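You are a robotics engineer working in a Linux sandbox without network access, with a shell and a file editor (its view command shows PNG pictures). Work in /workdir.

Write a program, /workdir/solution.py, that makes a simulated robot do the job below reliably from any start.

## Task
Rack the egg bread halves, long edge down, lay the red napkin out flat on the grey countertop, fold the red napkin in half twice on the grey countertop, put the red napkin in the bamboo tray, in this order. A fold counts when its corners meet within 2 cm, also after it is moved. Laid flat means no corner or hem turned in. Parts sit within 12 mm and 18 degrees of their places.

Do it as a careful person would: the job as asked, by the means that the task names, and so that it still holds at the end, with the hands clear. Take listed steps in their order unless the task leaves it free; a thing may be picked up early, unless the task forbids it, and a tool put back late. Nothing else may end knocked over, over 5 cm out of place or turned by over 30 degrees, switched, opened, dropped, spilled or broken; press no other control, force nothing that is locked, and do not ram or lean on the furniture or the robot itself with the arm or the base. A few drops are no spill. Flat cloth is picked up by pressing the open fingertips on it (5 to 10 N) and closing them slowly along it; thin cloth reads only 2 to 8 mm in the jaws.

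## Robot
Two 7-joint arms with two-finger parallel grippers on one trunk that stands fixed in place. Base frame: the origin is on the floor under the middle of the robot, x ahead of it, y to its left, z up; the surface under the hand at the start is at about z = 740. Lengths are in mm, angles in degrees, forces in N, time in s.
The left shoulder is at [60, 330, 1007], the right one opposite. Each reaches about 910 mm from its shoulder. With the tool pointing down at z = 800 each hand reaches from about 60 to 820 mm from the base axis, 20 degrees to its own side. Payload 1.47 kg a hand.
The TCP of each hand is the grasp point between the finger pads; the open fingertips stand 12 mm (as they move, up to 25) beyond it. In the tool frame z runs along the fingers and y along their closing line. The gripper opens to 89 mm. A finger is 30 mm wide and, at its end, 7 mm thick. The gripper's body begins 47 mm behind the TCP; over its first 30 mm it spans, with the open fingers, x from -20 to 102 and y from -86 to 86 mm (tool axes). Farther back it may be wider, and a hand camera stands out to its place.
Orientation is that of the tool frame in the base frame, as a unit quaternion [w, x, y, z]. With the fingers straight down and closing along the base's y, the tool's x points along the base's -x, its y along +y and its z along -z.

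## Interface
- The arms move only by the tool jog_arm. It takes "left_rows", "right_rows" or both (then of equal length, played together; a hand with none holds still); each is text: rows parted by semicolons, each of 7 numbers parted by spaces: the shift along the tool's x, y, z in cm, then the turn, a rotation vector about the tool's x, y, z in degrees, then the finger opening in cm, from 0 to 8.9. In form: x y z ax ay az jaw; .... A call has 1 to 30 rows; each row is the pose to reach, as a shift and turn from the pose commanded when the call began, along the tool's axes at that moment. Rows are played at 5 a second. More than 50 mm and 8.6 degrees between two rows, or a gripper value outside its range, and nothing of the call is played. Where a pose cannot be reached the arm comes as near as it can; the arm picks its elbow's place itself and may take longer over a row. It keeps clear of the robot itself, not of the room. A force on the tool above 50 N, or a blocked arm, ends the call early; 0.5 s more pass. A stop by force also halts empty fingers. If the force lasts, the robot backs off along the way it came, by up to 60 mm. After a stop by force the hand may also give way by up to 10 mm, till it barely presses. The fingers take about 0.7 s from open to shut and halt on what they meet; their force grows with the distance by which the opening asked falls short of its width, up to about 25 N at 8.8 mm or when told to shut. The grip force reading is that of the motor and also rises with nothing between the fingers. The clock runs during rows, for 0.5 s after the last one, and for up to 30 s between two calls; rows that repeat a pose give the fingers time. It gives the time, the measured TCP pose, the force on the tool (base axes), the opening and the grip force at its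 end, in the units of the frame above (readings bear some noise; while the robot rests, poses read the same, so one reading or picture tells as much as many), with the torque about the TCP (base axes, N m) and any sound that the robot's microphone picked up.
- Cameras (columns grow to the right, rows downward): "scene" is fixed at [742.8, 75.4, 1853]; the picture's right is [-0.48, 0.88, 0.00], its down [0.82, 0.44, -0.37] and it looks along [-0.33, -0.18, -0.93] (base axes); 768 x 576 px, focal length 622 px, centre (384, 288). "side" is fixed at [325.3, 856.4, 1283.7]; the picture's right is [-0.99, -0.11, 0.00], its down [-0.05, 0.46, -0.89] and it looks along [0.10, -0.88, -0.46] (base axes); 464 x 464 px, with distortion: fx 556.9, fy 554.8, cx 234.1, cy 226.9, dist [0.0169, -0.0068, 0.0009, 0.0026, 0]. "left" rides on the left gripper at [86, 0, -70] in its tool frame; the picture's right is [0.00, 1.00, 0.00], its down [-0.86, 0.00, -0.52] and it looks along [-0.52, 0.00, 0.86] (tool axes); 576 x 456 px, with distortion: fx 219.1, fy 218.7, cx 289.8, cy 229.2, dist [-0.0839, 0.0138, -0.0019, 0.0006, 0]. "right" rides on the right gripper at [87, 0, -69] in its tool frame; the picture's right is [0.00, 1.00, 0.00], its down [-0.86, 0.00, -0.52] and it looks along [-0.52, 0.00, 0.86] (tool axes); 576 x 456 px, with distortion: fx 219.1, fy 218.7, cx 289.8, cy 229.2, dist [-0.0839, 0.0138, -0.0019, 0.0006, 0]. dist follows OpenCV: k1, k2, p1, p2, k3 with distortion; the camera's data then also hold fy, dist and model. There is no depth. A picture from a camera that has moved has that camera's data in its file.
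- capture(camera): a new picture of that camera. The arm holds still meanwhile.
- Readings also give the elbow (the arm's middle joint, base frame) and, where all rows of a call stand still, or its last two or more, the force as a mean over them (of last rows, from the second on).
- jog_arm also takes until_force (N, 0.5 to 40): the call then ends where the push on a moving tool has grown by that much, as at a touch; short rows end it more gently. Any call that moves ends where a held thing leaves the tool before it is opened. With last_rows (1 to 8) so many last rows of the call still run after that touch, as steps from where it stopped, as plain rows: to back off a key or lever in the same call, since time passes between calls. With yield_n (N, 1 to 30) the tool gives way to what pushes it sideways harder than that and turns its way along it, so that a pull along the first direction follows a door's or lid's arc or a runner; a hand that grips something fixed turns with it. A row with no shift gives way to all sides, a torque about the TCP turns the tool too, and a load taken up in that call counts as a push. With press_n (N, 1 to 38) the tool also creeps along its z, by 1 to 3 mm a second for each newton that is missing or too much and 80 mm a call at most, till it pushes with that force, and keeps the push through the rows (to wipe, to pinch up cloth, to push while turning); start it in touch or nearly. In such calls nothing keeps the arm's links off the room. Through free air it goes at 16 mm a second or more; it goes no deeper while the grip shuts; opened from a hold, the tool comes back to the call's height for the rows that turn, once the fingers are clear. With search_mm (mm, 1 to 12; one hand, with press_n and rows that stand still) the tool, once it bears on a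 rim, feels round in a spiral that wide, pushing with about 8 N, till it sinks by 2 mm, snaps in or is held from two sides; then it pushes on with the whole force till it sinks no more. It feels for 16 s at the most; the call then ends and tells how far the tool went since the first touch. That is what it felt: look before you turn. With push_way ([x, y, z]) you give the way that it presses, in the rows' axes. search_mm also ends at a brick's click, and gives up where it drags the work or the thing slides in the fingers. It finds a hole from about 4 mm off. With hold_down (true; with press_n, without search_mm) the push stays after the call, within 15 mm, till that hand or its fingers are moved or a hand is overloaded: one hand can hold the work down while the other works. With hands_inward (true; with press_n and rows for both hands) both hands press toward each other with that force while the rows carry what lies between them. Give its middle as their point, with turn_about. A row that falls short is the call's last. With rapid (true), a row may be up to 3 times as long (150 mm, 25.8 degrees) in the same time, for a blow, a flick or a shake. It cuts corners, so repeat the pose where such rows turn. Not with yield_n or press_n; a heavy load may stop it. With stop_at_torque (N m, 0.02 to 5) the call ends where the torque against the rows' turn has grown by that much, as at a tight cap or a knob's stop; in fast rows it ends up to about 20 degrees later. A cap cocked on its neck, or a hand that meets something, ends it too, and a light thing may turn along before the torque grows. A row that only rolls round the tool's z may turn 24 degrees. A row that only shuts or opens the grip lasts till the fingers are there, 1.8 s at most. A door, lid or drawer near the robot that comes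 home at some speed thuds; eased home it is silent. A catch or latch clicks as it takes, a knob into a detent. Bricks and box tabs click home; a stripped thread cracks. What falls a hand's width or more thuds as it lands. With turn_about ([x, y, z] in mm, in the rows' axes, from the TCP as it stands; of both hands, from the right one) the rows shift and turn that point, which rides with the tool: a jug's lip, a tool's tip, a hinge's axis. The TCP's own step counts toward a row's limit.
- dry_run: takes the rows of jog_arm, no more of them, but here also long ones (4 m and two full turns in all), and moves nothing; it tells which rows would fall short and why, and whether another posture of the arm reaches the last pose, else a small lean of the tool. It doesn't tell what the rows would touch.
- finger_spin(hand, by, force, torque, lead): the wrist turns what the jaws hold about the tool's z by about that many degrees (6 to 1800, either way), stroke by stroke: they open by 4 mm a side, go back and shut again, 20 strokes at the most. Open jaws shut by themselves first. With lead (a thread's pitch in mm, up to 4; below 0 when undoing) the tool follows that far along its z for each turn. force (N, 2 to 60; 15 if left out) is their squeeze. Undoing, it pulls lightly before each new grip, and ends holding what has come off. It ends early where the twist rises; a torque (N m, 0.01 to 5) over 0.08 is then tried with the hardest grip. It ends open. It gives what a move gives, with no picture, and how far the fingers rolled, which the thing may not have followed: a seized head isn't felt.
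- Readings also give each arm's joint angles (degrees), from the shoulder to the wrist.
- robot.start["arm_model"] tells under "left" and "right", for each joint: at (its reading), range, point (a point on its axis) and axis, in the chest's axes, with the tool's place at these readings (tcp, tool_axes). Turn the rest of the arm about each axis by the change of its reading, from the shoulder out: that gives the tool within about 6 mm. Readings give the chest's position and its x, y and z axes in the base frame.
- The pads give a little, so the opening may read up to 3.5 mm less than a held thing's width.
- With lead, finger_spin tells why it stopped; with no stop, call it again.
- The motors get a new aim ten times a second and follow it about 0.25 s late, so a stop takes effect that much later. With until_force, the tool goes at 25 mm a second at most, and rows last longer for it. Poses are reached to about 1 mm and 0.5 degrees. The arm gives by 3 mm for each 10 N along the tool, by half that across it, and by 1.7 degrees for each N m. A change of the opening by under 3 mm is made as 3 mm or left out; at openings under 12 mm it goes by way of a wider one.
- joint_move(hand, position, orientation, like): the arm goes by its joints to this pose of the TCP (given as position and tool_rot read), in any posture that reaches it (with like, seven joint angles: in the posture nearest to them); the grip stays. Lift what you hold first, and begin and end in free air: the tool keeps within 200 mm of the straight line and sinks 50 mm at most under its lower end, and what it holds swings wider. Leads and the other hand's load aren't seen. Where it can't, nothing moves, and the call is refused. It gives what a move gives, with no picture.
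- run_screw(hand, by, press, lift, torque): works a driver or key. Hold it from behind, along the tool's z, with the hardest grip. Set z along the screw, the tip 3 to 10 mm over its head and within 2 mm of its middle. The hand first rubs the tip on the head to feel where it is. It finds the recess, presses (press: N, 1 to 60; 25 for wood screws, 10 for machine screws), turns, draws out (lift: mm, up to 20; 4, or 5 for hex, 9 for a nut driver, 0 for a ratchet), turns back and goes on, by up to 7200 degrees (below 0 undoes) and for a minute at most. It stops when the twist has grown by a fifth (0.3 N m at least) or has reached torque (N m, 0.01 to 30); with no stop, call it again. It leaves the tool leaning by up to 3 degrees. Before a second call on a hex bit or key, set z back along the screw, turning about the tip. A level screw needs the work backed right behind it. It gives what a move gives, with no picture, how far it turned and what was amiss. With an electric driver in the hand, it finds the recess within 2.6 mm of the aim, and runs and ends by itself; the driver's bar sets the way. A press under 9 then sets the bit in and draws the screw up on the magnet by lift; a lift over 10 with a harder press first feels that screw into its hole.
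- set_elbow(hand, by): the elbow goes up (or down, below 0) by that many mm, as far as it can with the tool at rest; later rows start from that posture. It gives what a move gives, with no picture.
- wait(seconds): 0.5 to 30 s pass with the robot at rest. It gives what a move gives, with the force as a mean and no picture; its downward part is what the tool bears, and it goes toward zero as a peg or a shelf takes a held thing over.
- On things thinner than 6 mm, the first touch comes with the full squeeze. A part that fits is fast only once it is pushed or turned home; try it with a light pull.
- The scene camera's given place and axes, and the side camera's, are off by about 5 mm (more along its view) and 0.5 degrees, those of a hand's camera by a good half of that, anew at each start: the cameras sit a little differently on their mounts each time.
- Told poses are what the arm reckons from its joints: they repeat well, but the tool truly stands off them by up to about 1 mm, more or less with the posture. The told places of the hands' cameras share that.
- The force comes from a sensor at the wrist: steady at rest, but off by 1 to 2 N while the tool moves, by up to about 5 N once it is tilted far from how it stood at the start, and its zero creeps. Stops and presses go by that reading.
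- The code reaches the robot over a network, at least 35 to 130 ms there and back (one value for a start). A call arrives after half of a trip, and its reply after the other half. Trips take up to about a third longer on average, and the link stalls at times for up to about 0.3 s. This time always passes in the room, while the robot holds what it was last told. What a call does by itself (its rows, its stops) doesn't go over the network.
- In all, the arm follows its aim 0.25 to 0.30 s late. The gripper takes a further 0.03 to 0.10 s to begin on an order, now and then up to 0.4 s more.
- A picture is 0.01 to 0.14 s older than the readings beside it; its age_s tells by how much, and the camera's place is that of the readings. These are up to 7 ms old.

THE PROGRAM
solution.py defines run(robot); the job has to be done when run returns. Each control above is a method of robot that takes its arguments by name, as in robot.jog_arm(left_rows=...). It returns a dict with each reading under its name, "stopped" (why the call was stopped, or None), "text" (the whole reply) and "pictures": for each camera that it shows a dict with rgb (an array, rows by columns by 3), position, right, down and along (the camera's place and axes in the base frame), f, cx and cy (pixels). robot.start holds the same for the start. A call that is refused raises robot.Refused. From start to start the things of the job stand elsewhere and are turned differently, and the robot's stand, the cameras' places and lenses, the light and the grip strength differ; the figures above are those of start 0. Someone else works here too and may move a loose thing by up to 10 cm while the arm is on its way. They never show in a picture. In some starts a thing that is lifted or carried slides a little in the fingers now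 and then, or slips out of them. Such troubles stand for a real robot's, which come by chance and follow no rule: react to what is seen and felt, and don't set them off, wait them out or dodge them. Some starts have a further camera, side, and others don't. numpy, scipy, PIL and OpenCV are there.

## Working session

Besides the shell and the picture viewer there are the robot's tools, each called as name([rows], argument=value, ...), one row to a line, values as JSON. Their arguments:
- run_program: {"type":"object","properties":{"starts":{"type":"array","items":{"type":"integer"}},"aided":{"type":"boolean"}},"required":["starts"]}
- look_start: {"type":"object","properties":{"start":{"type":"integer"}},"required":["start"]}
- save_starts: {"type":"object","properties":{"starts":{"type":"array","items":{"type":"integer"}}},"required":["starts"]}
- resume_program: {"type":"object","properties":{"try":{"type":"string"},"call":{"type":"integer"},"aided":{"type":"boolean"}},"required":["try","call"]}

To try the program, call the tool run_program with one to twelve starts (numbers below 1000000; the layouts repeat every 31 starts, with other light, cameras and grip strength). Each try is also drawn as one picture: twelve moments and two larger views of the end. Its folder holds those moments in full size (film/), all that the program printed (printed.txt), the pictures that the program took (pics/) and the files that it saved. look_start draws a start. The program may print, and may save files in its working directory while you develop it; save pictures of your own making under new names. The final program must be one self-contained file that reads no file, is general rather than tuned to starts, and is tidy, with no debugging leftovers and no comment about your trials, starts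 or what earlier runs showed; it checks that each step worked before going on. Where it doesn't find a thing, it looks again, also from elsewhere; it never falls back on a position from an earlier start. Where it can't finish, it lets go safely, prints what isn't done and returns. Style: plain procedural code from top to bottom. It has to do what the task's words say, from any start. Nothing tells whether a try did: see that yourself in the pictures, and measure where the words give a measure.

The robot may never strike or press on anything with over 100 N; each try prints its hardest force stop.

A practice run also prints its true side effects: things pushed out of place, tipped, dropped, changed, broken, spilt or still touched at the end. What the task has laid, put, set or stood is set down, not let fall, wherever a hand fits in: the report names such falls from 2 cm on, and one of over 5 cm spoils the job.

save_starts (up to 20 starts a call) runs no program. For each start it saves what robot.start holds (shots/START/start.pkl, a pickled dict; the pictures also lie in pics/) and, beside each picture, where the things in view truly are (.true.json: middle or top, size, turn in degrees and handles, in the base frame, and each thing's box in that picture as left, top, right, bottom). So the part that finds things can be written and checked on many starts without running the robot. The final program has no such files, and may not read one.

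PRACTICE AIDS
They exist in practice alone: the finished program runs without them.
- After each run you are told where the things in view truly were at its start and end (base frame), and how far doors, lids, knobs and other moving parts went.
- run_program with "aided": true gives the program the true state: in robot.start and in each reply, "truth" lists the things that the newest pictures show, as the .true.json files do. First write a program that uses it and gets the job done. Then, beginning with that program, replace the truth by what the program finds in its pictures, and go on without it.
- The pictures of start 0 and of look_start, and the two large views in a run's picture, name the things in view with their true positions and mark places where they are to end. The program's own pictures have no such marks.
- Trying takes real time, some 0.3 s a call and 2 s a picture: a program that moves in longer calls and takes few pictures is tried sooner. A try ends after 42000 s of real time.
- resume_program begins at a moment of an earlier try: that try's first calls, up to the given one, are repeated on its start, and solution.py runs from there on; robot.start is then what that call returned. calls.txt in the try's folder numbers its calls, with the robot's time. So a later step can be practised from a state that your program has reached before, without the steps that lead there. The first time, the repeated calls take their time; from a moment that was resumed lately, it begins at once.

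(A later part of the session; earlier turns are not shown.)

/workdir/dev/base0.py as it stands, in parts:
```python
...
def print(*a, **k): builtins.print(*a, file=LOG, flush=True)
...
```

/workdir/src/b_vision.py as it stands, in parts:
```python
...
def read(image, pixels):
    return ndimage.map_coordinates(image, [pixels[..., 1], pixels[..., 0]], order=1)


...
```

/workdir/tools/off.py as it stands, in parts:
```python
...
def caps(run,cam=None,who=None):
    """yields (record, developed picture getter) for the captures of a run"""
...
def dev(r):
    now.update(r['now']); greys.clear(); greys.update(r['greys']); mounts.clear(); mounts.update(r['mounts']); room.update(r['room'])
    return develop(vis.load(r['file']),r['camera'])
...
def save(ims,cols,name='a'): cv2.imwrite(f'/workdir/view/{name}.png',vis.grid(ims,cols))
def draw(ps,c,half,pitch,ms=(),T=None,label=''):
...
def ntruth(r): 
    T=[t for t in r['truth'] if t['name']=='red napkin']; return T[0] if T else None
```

View /workdir/view/a.png

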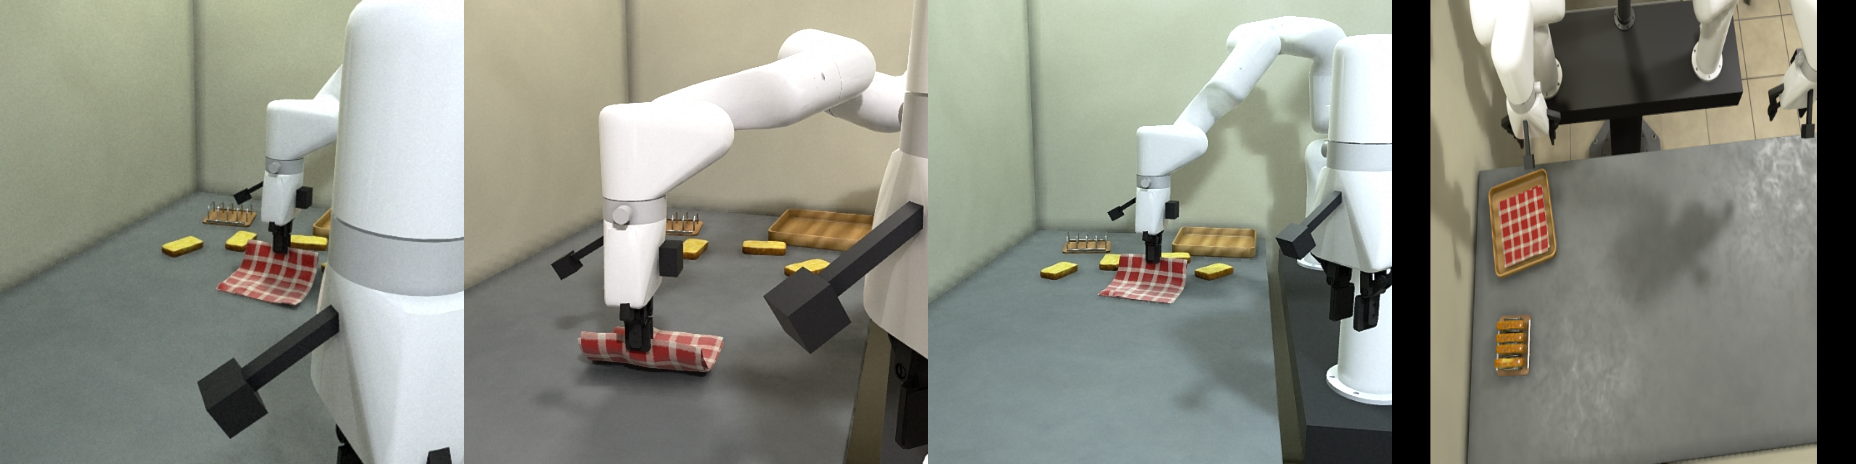

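```bash
cd /workdir; grep -A9 -m1 "take_edge joi" runs/037_start108/log.txt | cut -c1-190; echo; grep -B4 -A2 "^216 " runs/037_start116/log.txt | cut -c1-260; echo; for s in 99 100 101 102 106 108 109 112 116 117 119 123; do echo -n "$s: "; grep -E "^  aim left|## half|## flat" runs/037_start$s/log.txt | sed -E 's/## flat.*/|F/; s/## half.*/H/; s/  aim left //; s/np.float64//g' | tr '\n' ' ' | tr -d ' '; echo; done
```

```text
220 2162s t=394.5 take_edge joi hand=right |r [478,-74,900] y-3 l-0,0 F[0.2,0.1,-0.1] j88.0/0.1 q7=35
221 2165s t=395.7 take_edge jog  |r [477,-74,825] y-3 l0,-0 F[0.1,0.0,0.0] j30.0/0.0 q7=34
222 2166s t=None take_edge cap camera=right nap [[571,78,741],[563,89,741],[568,89,742],[570,81,745]] 0.27
  covers 0.0
223 2170s t=397.1 take_edge jog  |r [477,-74,772] y-4 l-0,-0 F[0.3,0.1,0.1] j30.0/0.1 q7=35
224 2177s t=398.3 take_edge jog press_n=6 |r [478,-73,767] y-3 l-0,-0 F[-0.9,-0.2,4.7] j30.0/0.4 q7=35 T[0.07,-0.06,-0.03]
225 2207s t=400.9 take_edge jog press_n=6 |r [480,-61,768] y-4 l-1,0 F[0.6,-0.9,6.9] j10.3/25.4 q7=37 T[-0.0,-0.06,0.01]
226 2227s t=402.6 take_edge jog  |r [478,-61,769] y-4 l-0,0 F[0.8,0.0,2.1] j10.0/24.0 q7=37
##   edge 10.0
227 2255s t=405.0 take_edge jog  |r [479,-41,940] y-4 l-0,0 F[0.5,0.1,-0.5] j1.6/27.9 q7=39

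213 2134s t=None lay_quarter cap camera=right nap [[553,183,766],[548,193,762],[553,195,772],[557,179,773]] 0.08
##   hang 2.7 2.7 [26. 22. 32. 33.]
214 2186s t=381.1 together jog  |l [403,-66,781] y-180 l-22,-42 F[-0.1,0.3,-0.7] j2.7/24.4 q7=-123 |r [518,-66,780] y0 l-3,-42 F[0.0,-0.2,-0.9] j2.7/21.0 q7=-38
215 2200s t=382.5 lay_quarter jog  |l [403,-66,782] y-180 l-22,-42 F[-0.1,-0.1,-0.4] j25.6/0.0 q7=-123 |r [518,-64,780] y0 l-3,-42 F[0.4,-0.5,-1.0] j26.0/0.1 q7=-38
216 2230s t=386.0 together jog  |l [404,-108,841] y-180 l-22,-36 F[-0.3,-0.2,-0.4] j25.6/0.1 q7=-90 |r [517,-108,836] y0 l-3,-37 F[0.6,-0.5,-1.0] j26.0/0.1 q7=-27 STOP stopped in row 7 (right hand): the arm was blocked; the commanded pose is now the measured
217 2237s t=388.8 fold_again jog  |l [385,62,940] y-140 l-0,-0 F[-0.5,-0.2,0.5] j25.6/0.1 q7=-114 |r [536,-108,920] y-0 l-0,-0 F[0.4,-0.2,-0.2] j26.0/0.1 q7=29
218 2240s t=390.1 view_napkin jog  |l [385,62,940] y-140 l0,-0 F[0.0,-0.2,0.4] j87.6/0.1 q7=-114

99: |F(0.91,[0.0,-2.0])H(0.88,[0.0,0.0])(0.88,[-3.0,3.0])|F(0.9,[1.0,-5.0])H(0.85,[5.0,7.0])
100: |F(0.86,[0.0,-6.0])H(0.79,[11.0,-2.0])
101: |F(0.89,[5.0,1.0])H(0.77,[12.0,-1.0])
102: |F(0.88,[-3.0,-0.0])H(0.88,[-1.0,-1.0])(0.88,[-3.0,5.0])(0.82,[-6.0,14.0])|F(0.9,[-3.0,1.0])H(0.88,[-1.0,-1.0])
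106: |F(0.89,[1.0,2.0])H(0.9,[0.0,4.0])(0.89,[-4.0,6.0])|F(0.89,[-2.0,1.0])H(0.89,[-3.0,-1.0])
108: |F(0.79,[1.0,-2.0])H(0.84,[4.0,-3.0])|F(0.84,[2.0,-3.0])H(0.88,[0.0,0.0])
109: |F(0.9,[1.0,-1.0])H(0.89,[-0.0,-1.0])|F(0.89,[1.0,-2.0])H(0.89,[-1.0,-0.0])
112: |F(0.88,[1.0,-2.0])H(0.89,[-3.0,4.0])(0.88,[-5.0,11.0])|F(0.9,[-1.0,-1.0])H(0.9,[-3.0,2.0])(0.87,[-3.0,6.0])(0.88,[-5.0,11.0])(0.89,[-5.0,15.0])
116: |F(0.88,[-0.0,-1.0])H(0.89,[2.0,1.0])
117: |F(0.85,[-1.0,-4.0])H(0.9,[2.0,-3.0])
119: |F(0.9,[3.0,-3.0])H(0.78,[9.0,-2.0])(0.84,[2.0,1.0])|F(0.91,[1.0,-3.0])H(0.89,[2.0,1.0])
123: |F(0.75,[0.0,-2.0])H(0.82,[8.0,-1.0])(0.85,[0.0,3.0])|F(0.9,[1.0,0.0])H(0.85,[3.0,-2.0])(0.81,[-2.0,1.0])(0.81,[-2.0,-1.0])
```

```bash
cd /workdir; cat > /tmp/t2.py <<'E'
exec(open('/workdir/tools/off.py').read())
ims=[]
for s,k in [(102,0),(112,0),(112,1),(117,0)]:
    R=caps(f'037_start{s}')
    idx=[i for i,r in enumerate(R) if r['who']=='aim_at' and r['camera']=='left' and R[i-1]['who']=='view_napkin' and R[i+1]['who']!='aim_at' or (r['who']=='aim_at' and r['camera']=='left' and R[i-1]['who']=='view_napkin')]
    i=idx[k]; a=R[i]; q=R[i-2:i]
    ps=[dev(r) for r in q]; c=np.array(q[0]['room']['napkin'])
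    ims.append(draw(ps,c,200,0.8,(),ntruth(q[0])['own_corners'],f'{s} view'))
    ims.append(draw([dev(a)],c,200,0.8,(),ntruth(a)['own_corners'],f'{s} aim'))
    print(s,ntruth(q[0])['own_corners'],ntruth(a)['own_corners'],a['now']['left_position'],a['mounts'])
save(ims,4)
E
python3 /tmp/t2.py
```

```text
102 [[553.0, -93.0, 741.0], [556.0, 237.0, 741.0], [558.0, 242.0, 742.0], [555.0, -93.0, 743.0]] [[553.0, -93.0, 741.0], [556.0, 237.0, 741.0], [558.0, 242.0, 742.0], [555.0, -93.0, 743.0]] [405.9, 80.0, 825.0] {'right': array([0.83333333, 0.        , 0.66666667]), 'left': array([ 1.58333333, -2.25      ,  1.75      ])}
112 [[551.0, 244.0, 741.0], [555.0, 244.0, 742.0], [558.0, -91.0, 742.0], [552.0, -88.0, 741.0]] [[551.0, 244.0, 741.0], [555.0, 244.0, 742.0], [558.0, -91.0, 742.0], [552.0, -88.0, 741.0]] [408.9, 77.3, 824.8] {'right': array([-1.25      ,  0.91666667,  2.25      ]), 'left': array([ 4.16666667,  3.58333333, -1.33333333])}
112 [[556.0, 243.0, 742.0], [556.0, -85.0, 743.0], [557.0, -93.0, 741.0], [554.0, 239.0, 741.0]] [[556.0, 243.0, 742.0], [556.0, -85.0, 743.0], [557.0, -93.0, 741.0], [554.0, 239.0, 741.0]] [406.2, 77.2, 825.4] {'right': array([-1.25      ,  0.91666667,  2.25      ]), 'left': array([ 4.16666667,  3.58333333, -1.33333333])}
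117 [[554.0, -94.0, 741.0], [553.0, 238.0, 741.0], [558.0, 244.0, 741.0], [556.0, -93.0, 742.0]] [[554.0, -94.0, 741.0], [553.0, 238.0, 741.0], [558.0, 244.0, 741.0], [556.0, -93.0, 742.0]] [406.5, 79.7, 824.5] {'right': array([-4.83333333, -2.08333333,  5.5       ]), 'left': array([-0.58333333, -0.33333333, -1.25      ])}
```

View /workdir/view/a.png

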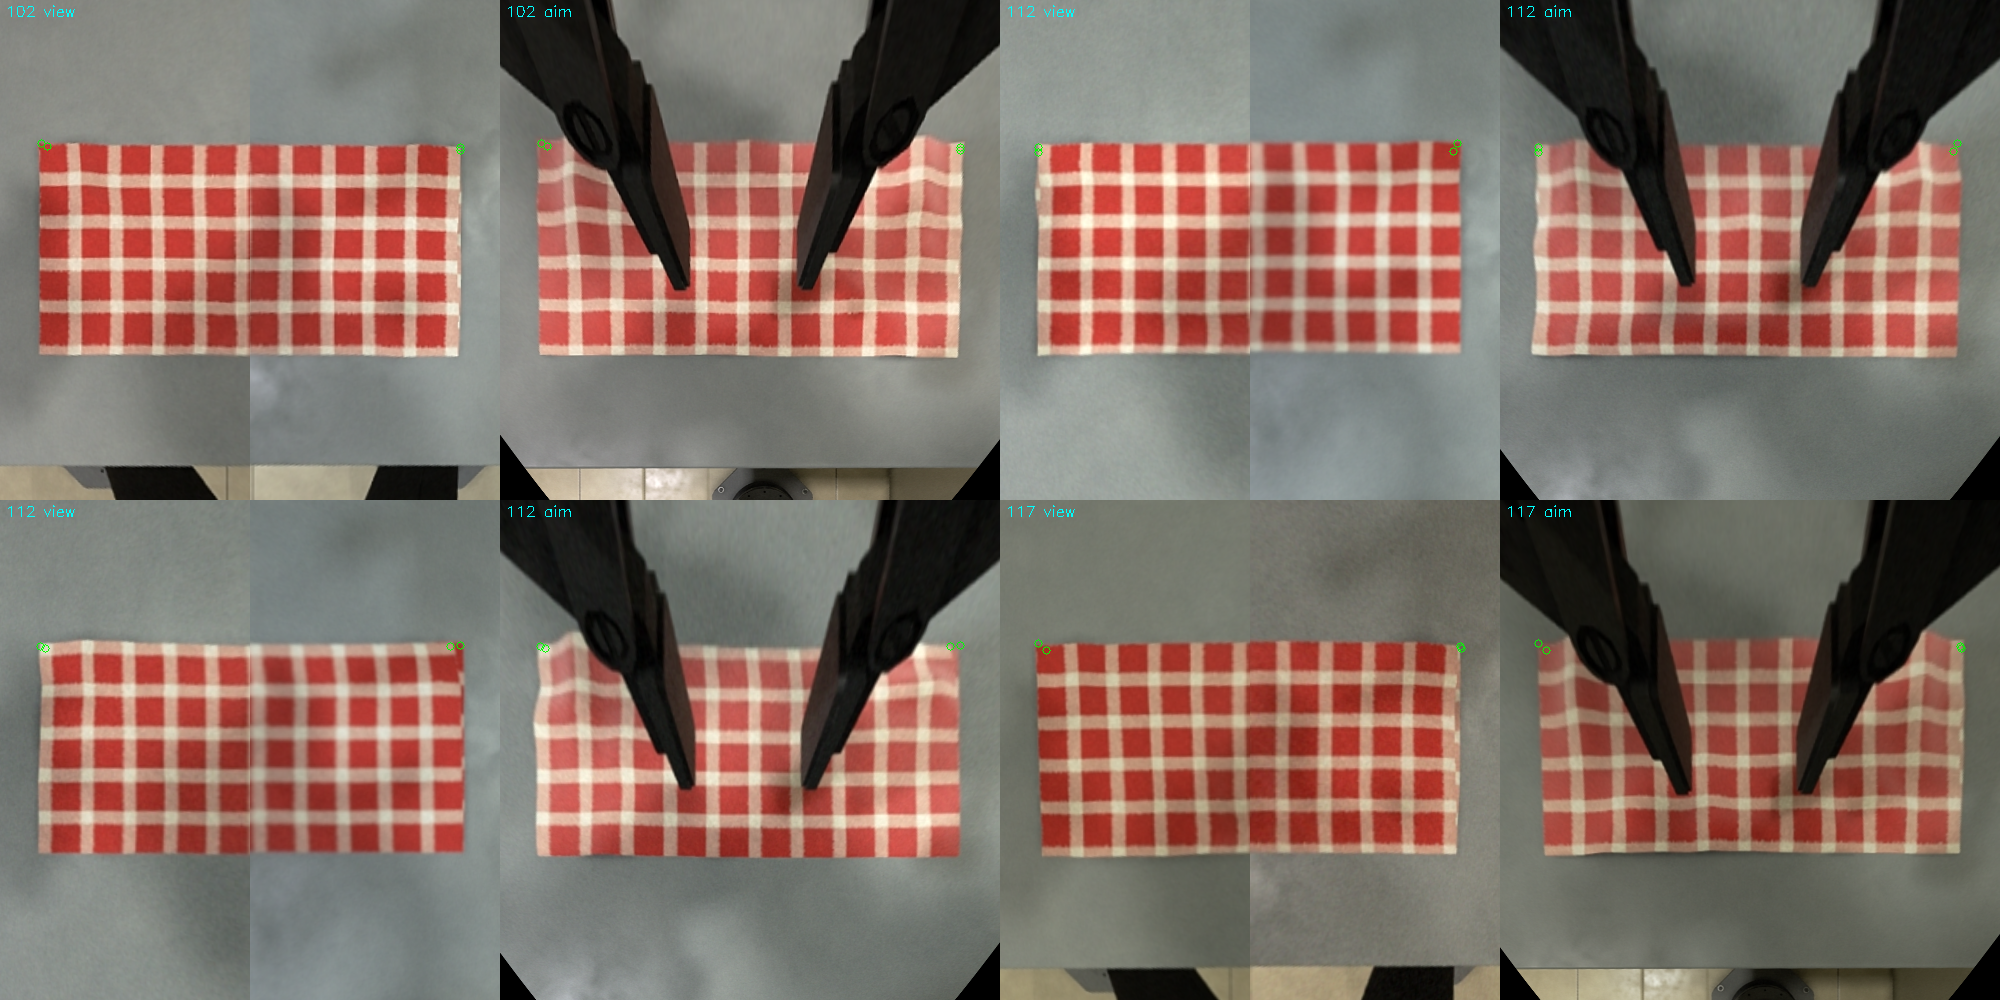

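```bash
cd /workdir; for r in runs/029_* runs/03[1-3]_*; do echo -n "$(basename $r | sed s/_start/:/) "; grep -h -E "^ *M |M \[|M fail" $r/printed.txt | cut -c1-90 | tr '\n' '|'; echo; done | grep M | cut -c1-200; sed -n 1,200p dev/d5.py | grep -n -i -E "press|depth|tries|width" | head -20; sed -n 1,200p dev/d4.py | grep -n -i -E "press|depth|tries|width" | head
```

```text
029:33   M 11 50 2.0|  M 6 50 2.0|  M 17 50 4.8|
029:34   M 6 50 2.0|  M 11 44 2.0|  M 17 50 2.4|
029:36   M 17 50 3.9|
029:38   M 11 50 2.8|
029:41   M 6 50 2.3|  M 11 44 2.7|
029:45   M 17 50 2.9|
029:47   M 11 50 2.8|
033:60   M [4.5] E 2.8|
033:64   M [2.8] E 2.8|  M [2.0, 2.4, 2.8] E 4.4|  M [2.0, 2.4, 2.8] E 5.2|  M [2.0, 2.8] E 3.2|  M [2.0, 2.8] E 3.2|
033:65   M [2.1, 1.5, 2.9] E 2.9|
033:66   M [2.0, 4.0] E 3.2|  M [4.0] E 12.8|  M [4.8] E 2.8|
033:67   M [3.2] E 11.6|  M [2.0, 2.3, 9.9, 2.9] E 12.8|  M [2.9] E 2.9|
033:68   M [2.9] E 2.9|  M [2.9] E 10.8|  M [5.2, 3.2] E 2.9|
033:69   M [4.1] E 3.3|
033:72   M [2.7] E 2.7|
033:78   M [5.6, 2.0, 2.3, 2.3, 2.0, 3.6] E 7.9|  M [2.9] E 2.3|
033:87   M [2.9] E 3.1|
033:89   M [4.8] E 2.9|
7:    dwell(robot, grips, 3, press_n=7)
9:    count = int(max(grip.width for grip in grips.values()) / 5)
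10:    play(robot, {hand: [[0, V['bias'] * np.sign(axes_of(hand)[:2, 1] @ ways[hand]) * (grip.width - max(jaw, 3)) / 2, tip_length(grip.width) - tip_length(jaw), 0, 0, k % 2, jaw]
11:                        for k, jaw in enumerate(np.linspace(grip.width, 0, count + 1)[1:])]
12:                 for hand, grip in grips.items()}, press_n=7)
64:    dwell(robot, HANDS, 3, press_n=3)
65:    b = together(robot, [both(turn, KEEP, (turn + 45) / 90) for turn in range(-35, 46, 10)], step=15, turn=5.5, press_n=3)
7:    dwell(robot, grips, 3, press_n=7)
9:    count = int(max(grip.width for grip in grips.values()) / 5)
10:    play(robot, {hand: [[0, V['bias'] * np.sign(axes_of(hand)[:2, 1] @ ways[hand]) * (grip.width - max(jaw, 3)) / 2, tip_length(grip.width) - tip_length(jaw), 0, 0, k % 2, jaw]
11:                        for k, jaw in enumerate(np.linspace(grip.width, 0, count + 1)[1:])]
12:                 for hand, grip in grips.items()}, press_n=7)
```

```bash
cd /workdir; for s in 99 100 101 102 106 108 109 112 116 117 119 123; do awk -v s=$s '/aim left/{a=$0} /close_along jog press_n/ && !/\|r/ {print s, substr(a,12), $7,$8,$10,$11,$13; }' runs/037_start$s/log.txt; done | sed 's/np.float64//g' | cut -c1-150 | head -50
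```

```text
99 (0.88, [0.0, 0.0]) |l [408,77,766] l-0,0 F[-0.3,-0.8,6.3] q7=-150
99 (0.88, [-3.0, 3.0]) |l [399,80,766] l-0,0 F[-1.3,0.9,7.6] q7=-148
99 (0.85, [5.0, 7.0]) |l [410,77,766] l-0,0 F[0.1,-0.7,6.8] q7=-148
100 (0.79, [11.0, -2.0]) |l [424,75,766] l-1,0 F[0.6,-0.6,6.6] q7=-144
101 (0.77, [12.0, -1.0]) |l [410,74,766] l-0,0 F[-1.3,0.3,7.7] q7=-145
102 (0.88, [-1.0, -1.0]) |l [406,76,766] l-0,0 F[-0.8,-0.4,7.3] q7=-145
102 (0.88, [-3.0, 5.0]) |l [399,83,766] l-0,0 F[0.6,0.1,6.2] q7=-146
102 (0.88, [-1.0, -1.0]) |l [406,76,766] l-0,0 F[-0.4,0.2,7.5] q7=-148
106 (0.9, [0.0, 4.0]) |l [408,78,766] l-0,-0 F[-0.1,0.6,7.0] q7=-150
106 (0.89, [-4.0, 6.0]) |l [398,81,766] l-1,0 F[0.1,-0.4,7.0] q7=-147
106 (0.89, [-3.0, -1.0]) |l [405,78,766] l-0,0 F[-0.2,-0.2,7.4] q7=-144
108 (0.84, [4.0, -3.0]) |l [409,74,767] l-0,0 F[-1.4,0.2,8.6] q7=-146
108 (0.88, [0.0, 0.0]) |l [408,75,767] l-0,0 F[-3.1,-0.3,9.9] q7=-149
109 (0.89, [-0.0, -1.0]) |l [410,77,766] l-0,0 F[-0.7,-0.5,7.6] q7=-146
109 (0.89, [-1.0, -0.0]) |l [406,77,767] l-0,0 F[-0.2,-0.2,6.6] q7=-146
112 (0.89, [-3.0, 4.0]) |l [407,80,766] l-0,0 F[-0.8,-0.3,7.1] q7=-149
112 (0.9, [-3.0, 2.0]) |l [404,77,766] l-1,0 F[-0.6,-1.3,7.2] q7=-150
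112 (0.87, [-3.0, 6.0]) |l [399,81,766] l-0,0 F[-1.0,0.5,7.8] q7=-150
112 (0.88, [-5.0, 11.0]) |l [406,84,766] l-0,0 F[-0.7,-0.8,6.4] q7=-152
116 (0.89, [2.0, 1.0]) |l [407,78,766] l-0,0 F[0.9,0.1,7.5] q7=-117
117 (0.9, [2.0, -3.0]) |l [409,76,767] l-0,0 F[-1.3,-0.4,8.0] q7=-150
119 (0.78, [9.0, -2.0]) |l [454,76,766] l-0,0 F[-0.8,0.4,9.0] q7=-143
119 (0.84, [2.0, 1.0]) |l [447,79,766] l-0,0 F[0.1,-0.3,7.4] q7=-143
119 (0.89, [2.0, 1.0]) |l [452,76,766] l-1,0 F[0.3,-1.2,7.0] q7=-144
123 (0.82, [8.0, -1.0]) |l [408,77,766] l-0,0 F[0.2,0.1,7.3] q7=-148
123 (0.85, [0.0, 3.0]) |l [398,82,766] l-0,0 F[-0.1,0.6,7.6] q7=-150
123 (0.85, [3.0, -2.0]) |l [406,76,766] l-0,0 F[-0.7,-1.1,7.4] q7=-141
123 (0.81, [-2.0, 1.0]) |l [395,79,766] l-0,0 F[-0.7,-0.7,7.1] q7=-142
123 (0.81, [-2.0, -1.0]) |l [404,78,766] l-0,0 F[-0.9,0.3,8.0] q7=-142
```

```bash
cd /workdir; cat > /tmp/t3.py <<'E'
exec(open('/workdir/tools/off.py').read())
ims=[]
for s in [119,123,99,102,117,106]:
    R=caps(f'037_start{s}')
    for r in R:
        if r['who']=='fold_again':
            im=cv2.imread(r['file'])[60:400,90:490].copy()
            T=np.array(ntruth(r)['own_corners']); P=np.array(r['now']['left_position'])
            cv2.putText(im,f"{s} M{r['now']['left_opening']}",(5,18),0,0.6,(255,255,0),2); ims.append(im)
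            print(s,r['now']['left_opening'],(T-P*[1,1,0]).round().astype(int).tolist())
save(ims,5)
E
python3 /tmp/t3.py
```

```text
119 4.4 [[164, 144, 741], [164, 143, 745], [150, -148, 742], [148, -155, 741]]
119 2.9 [[159, 128, 741], [163, 130, 743], [162, -132, 742], [159, -132, 741]]
123 2.4 [[146, -150, 742], [145, -150, 741], [153, 126, 741], [156, 123, 742]]
123 4.8 [[152, 137, 745], [147, -147, 742], [147, -146, 741], [134, 124, 740]]
99 4.8 [[149, -151, 741], [164, 138, 741], [164, 142, 742], [152, -148, 742]]
99 2.8 [[158, 135, 741], [154, -137, 746], [152, -145, 741], [158, 136, 741]]
102 3.9 [[154, -140, 741], [161, 127, 741], [166, 130, 742], [156, -141, 743]]
117 3.0 [[152, -141, 741], [159, 133, 741], [162, 135, 742], [154, -140, 742]]
106 3.0 [[157, -142, 741], [170, 121, 741], [170, 118, 742], [159, -140, 742]]
106 3.0 [[128, -138, 741], [159, 125, 741], [162, 129, 742], [161, -132, 744]]
```

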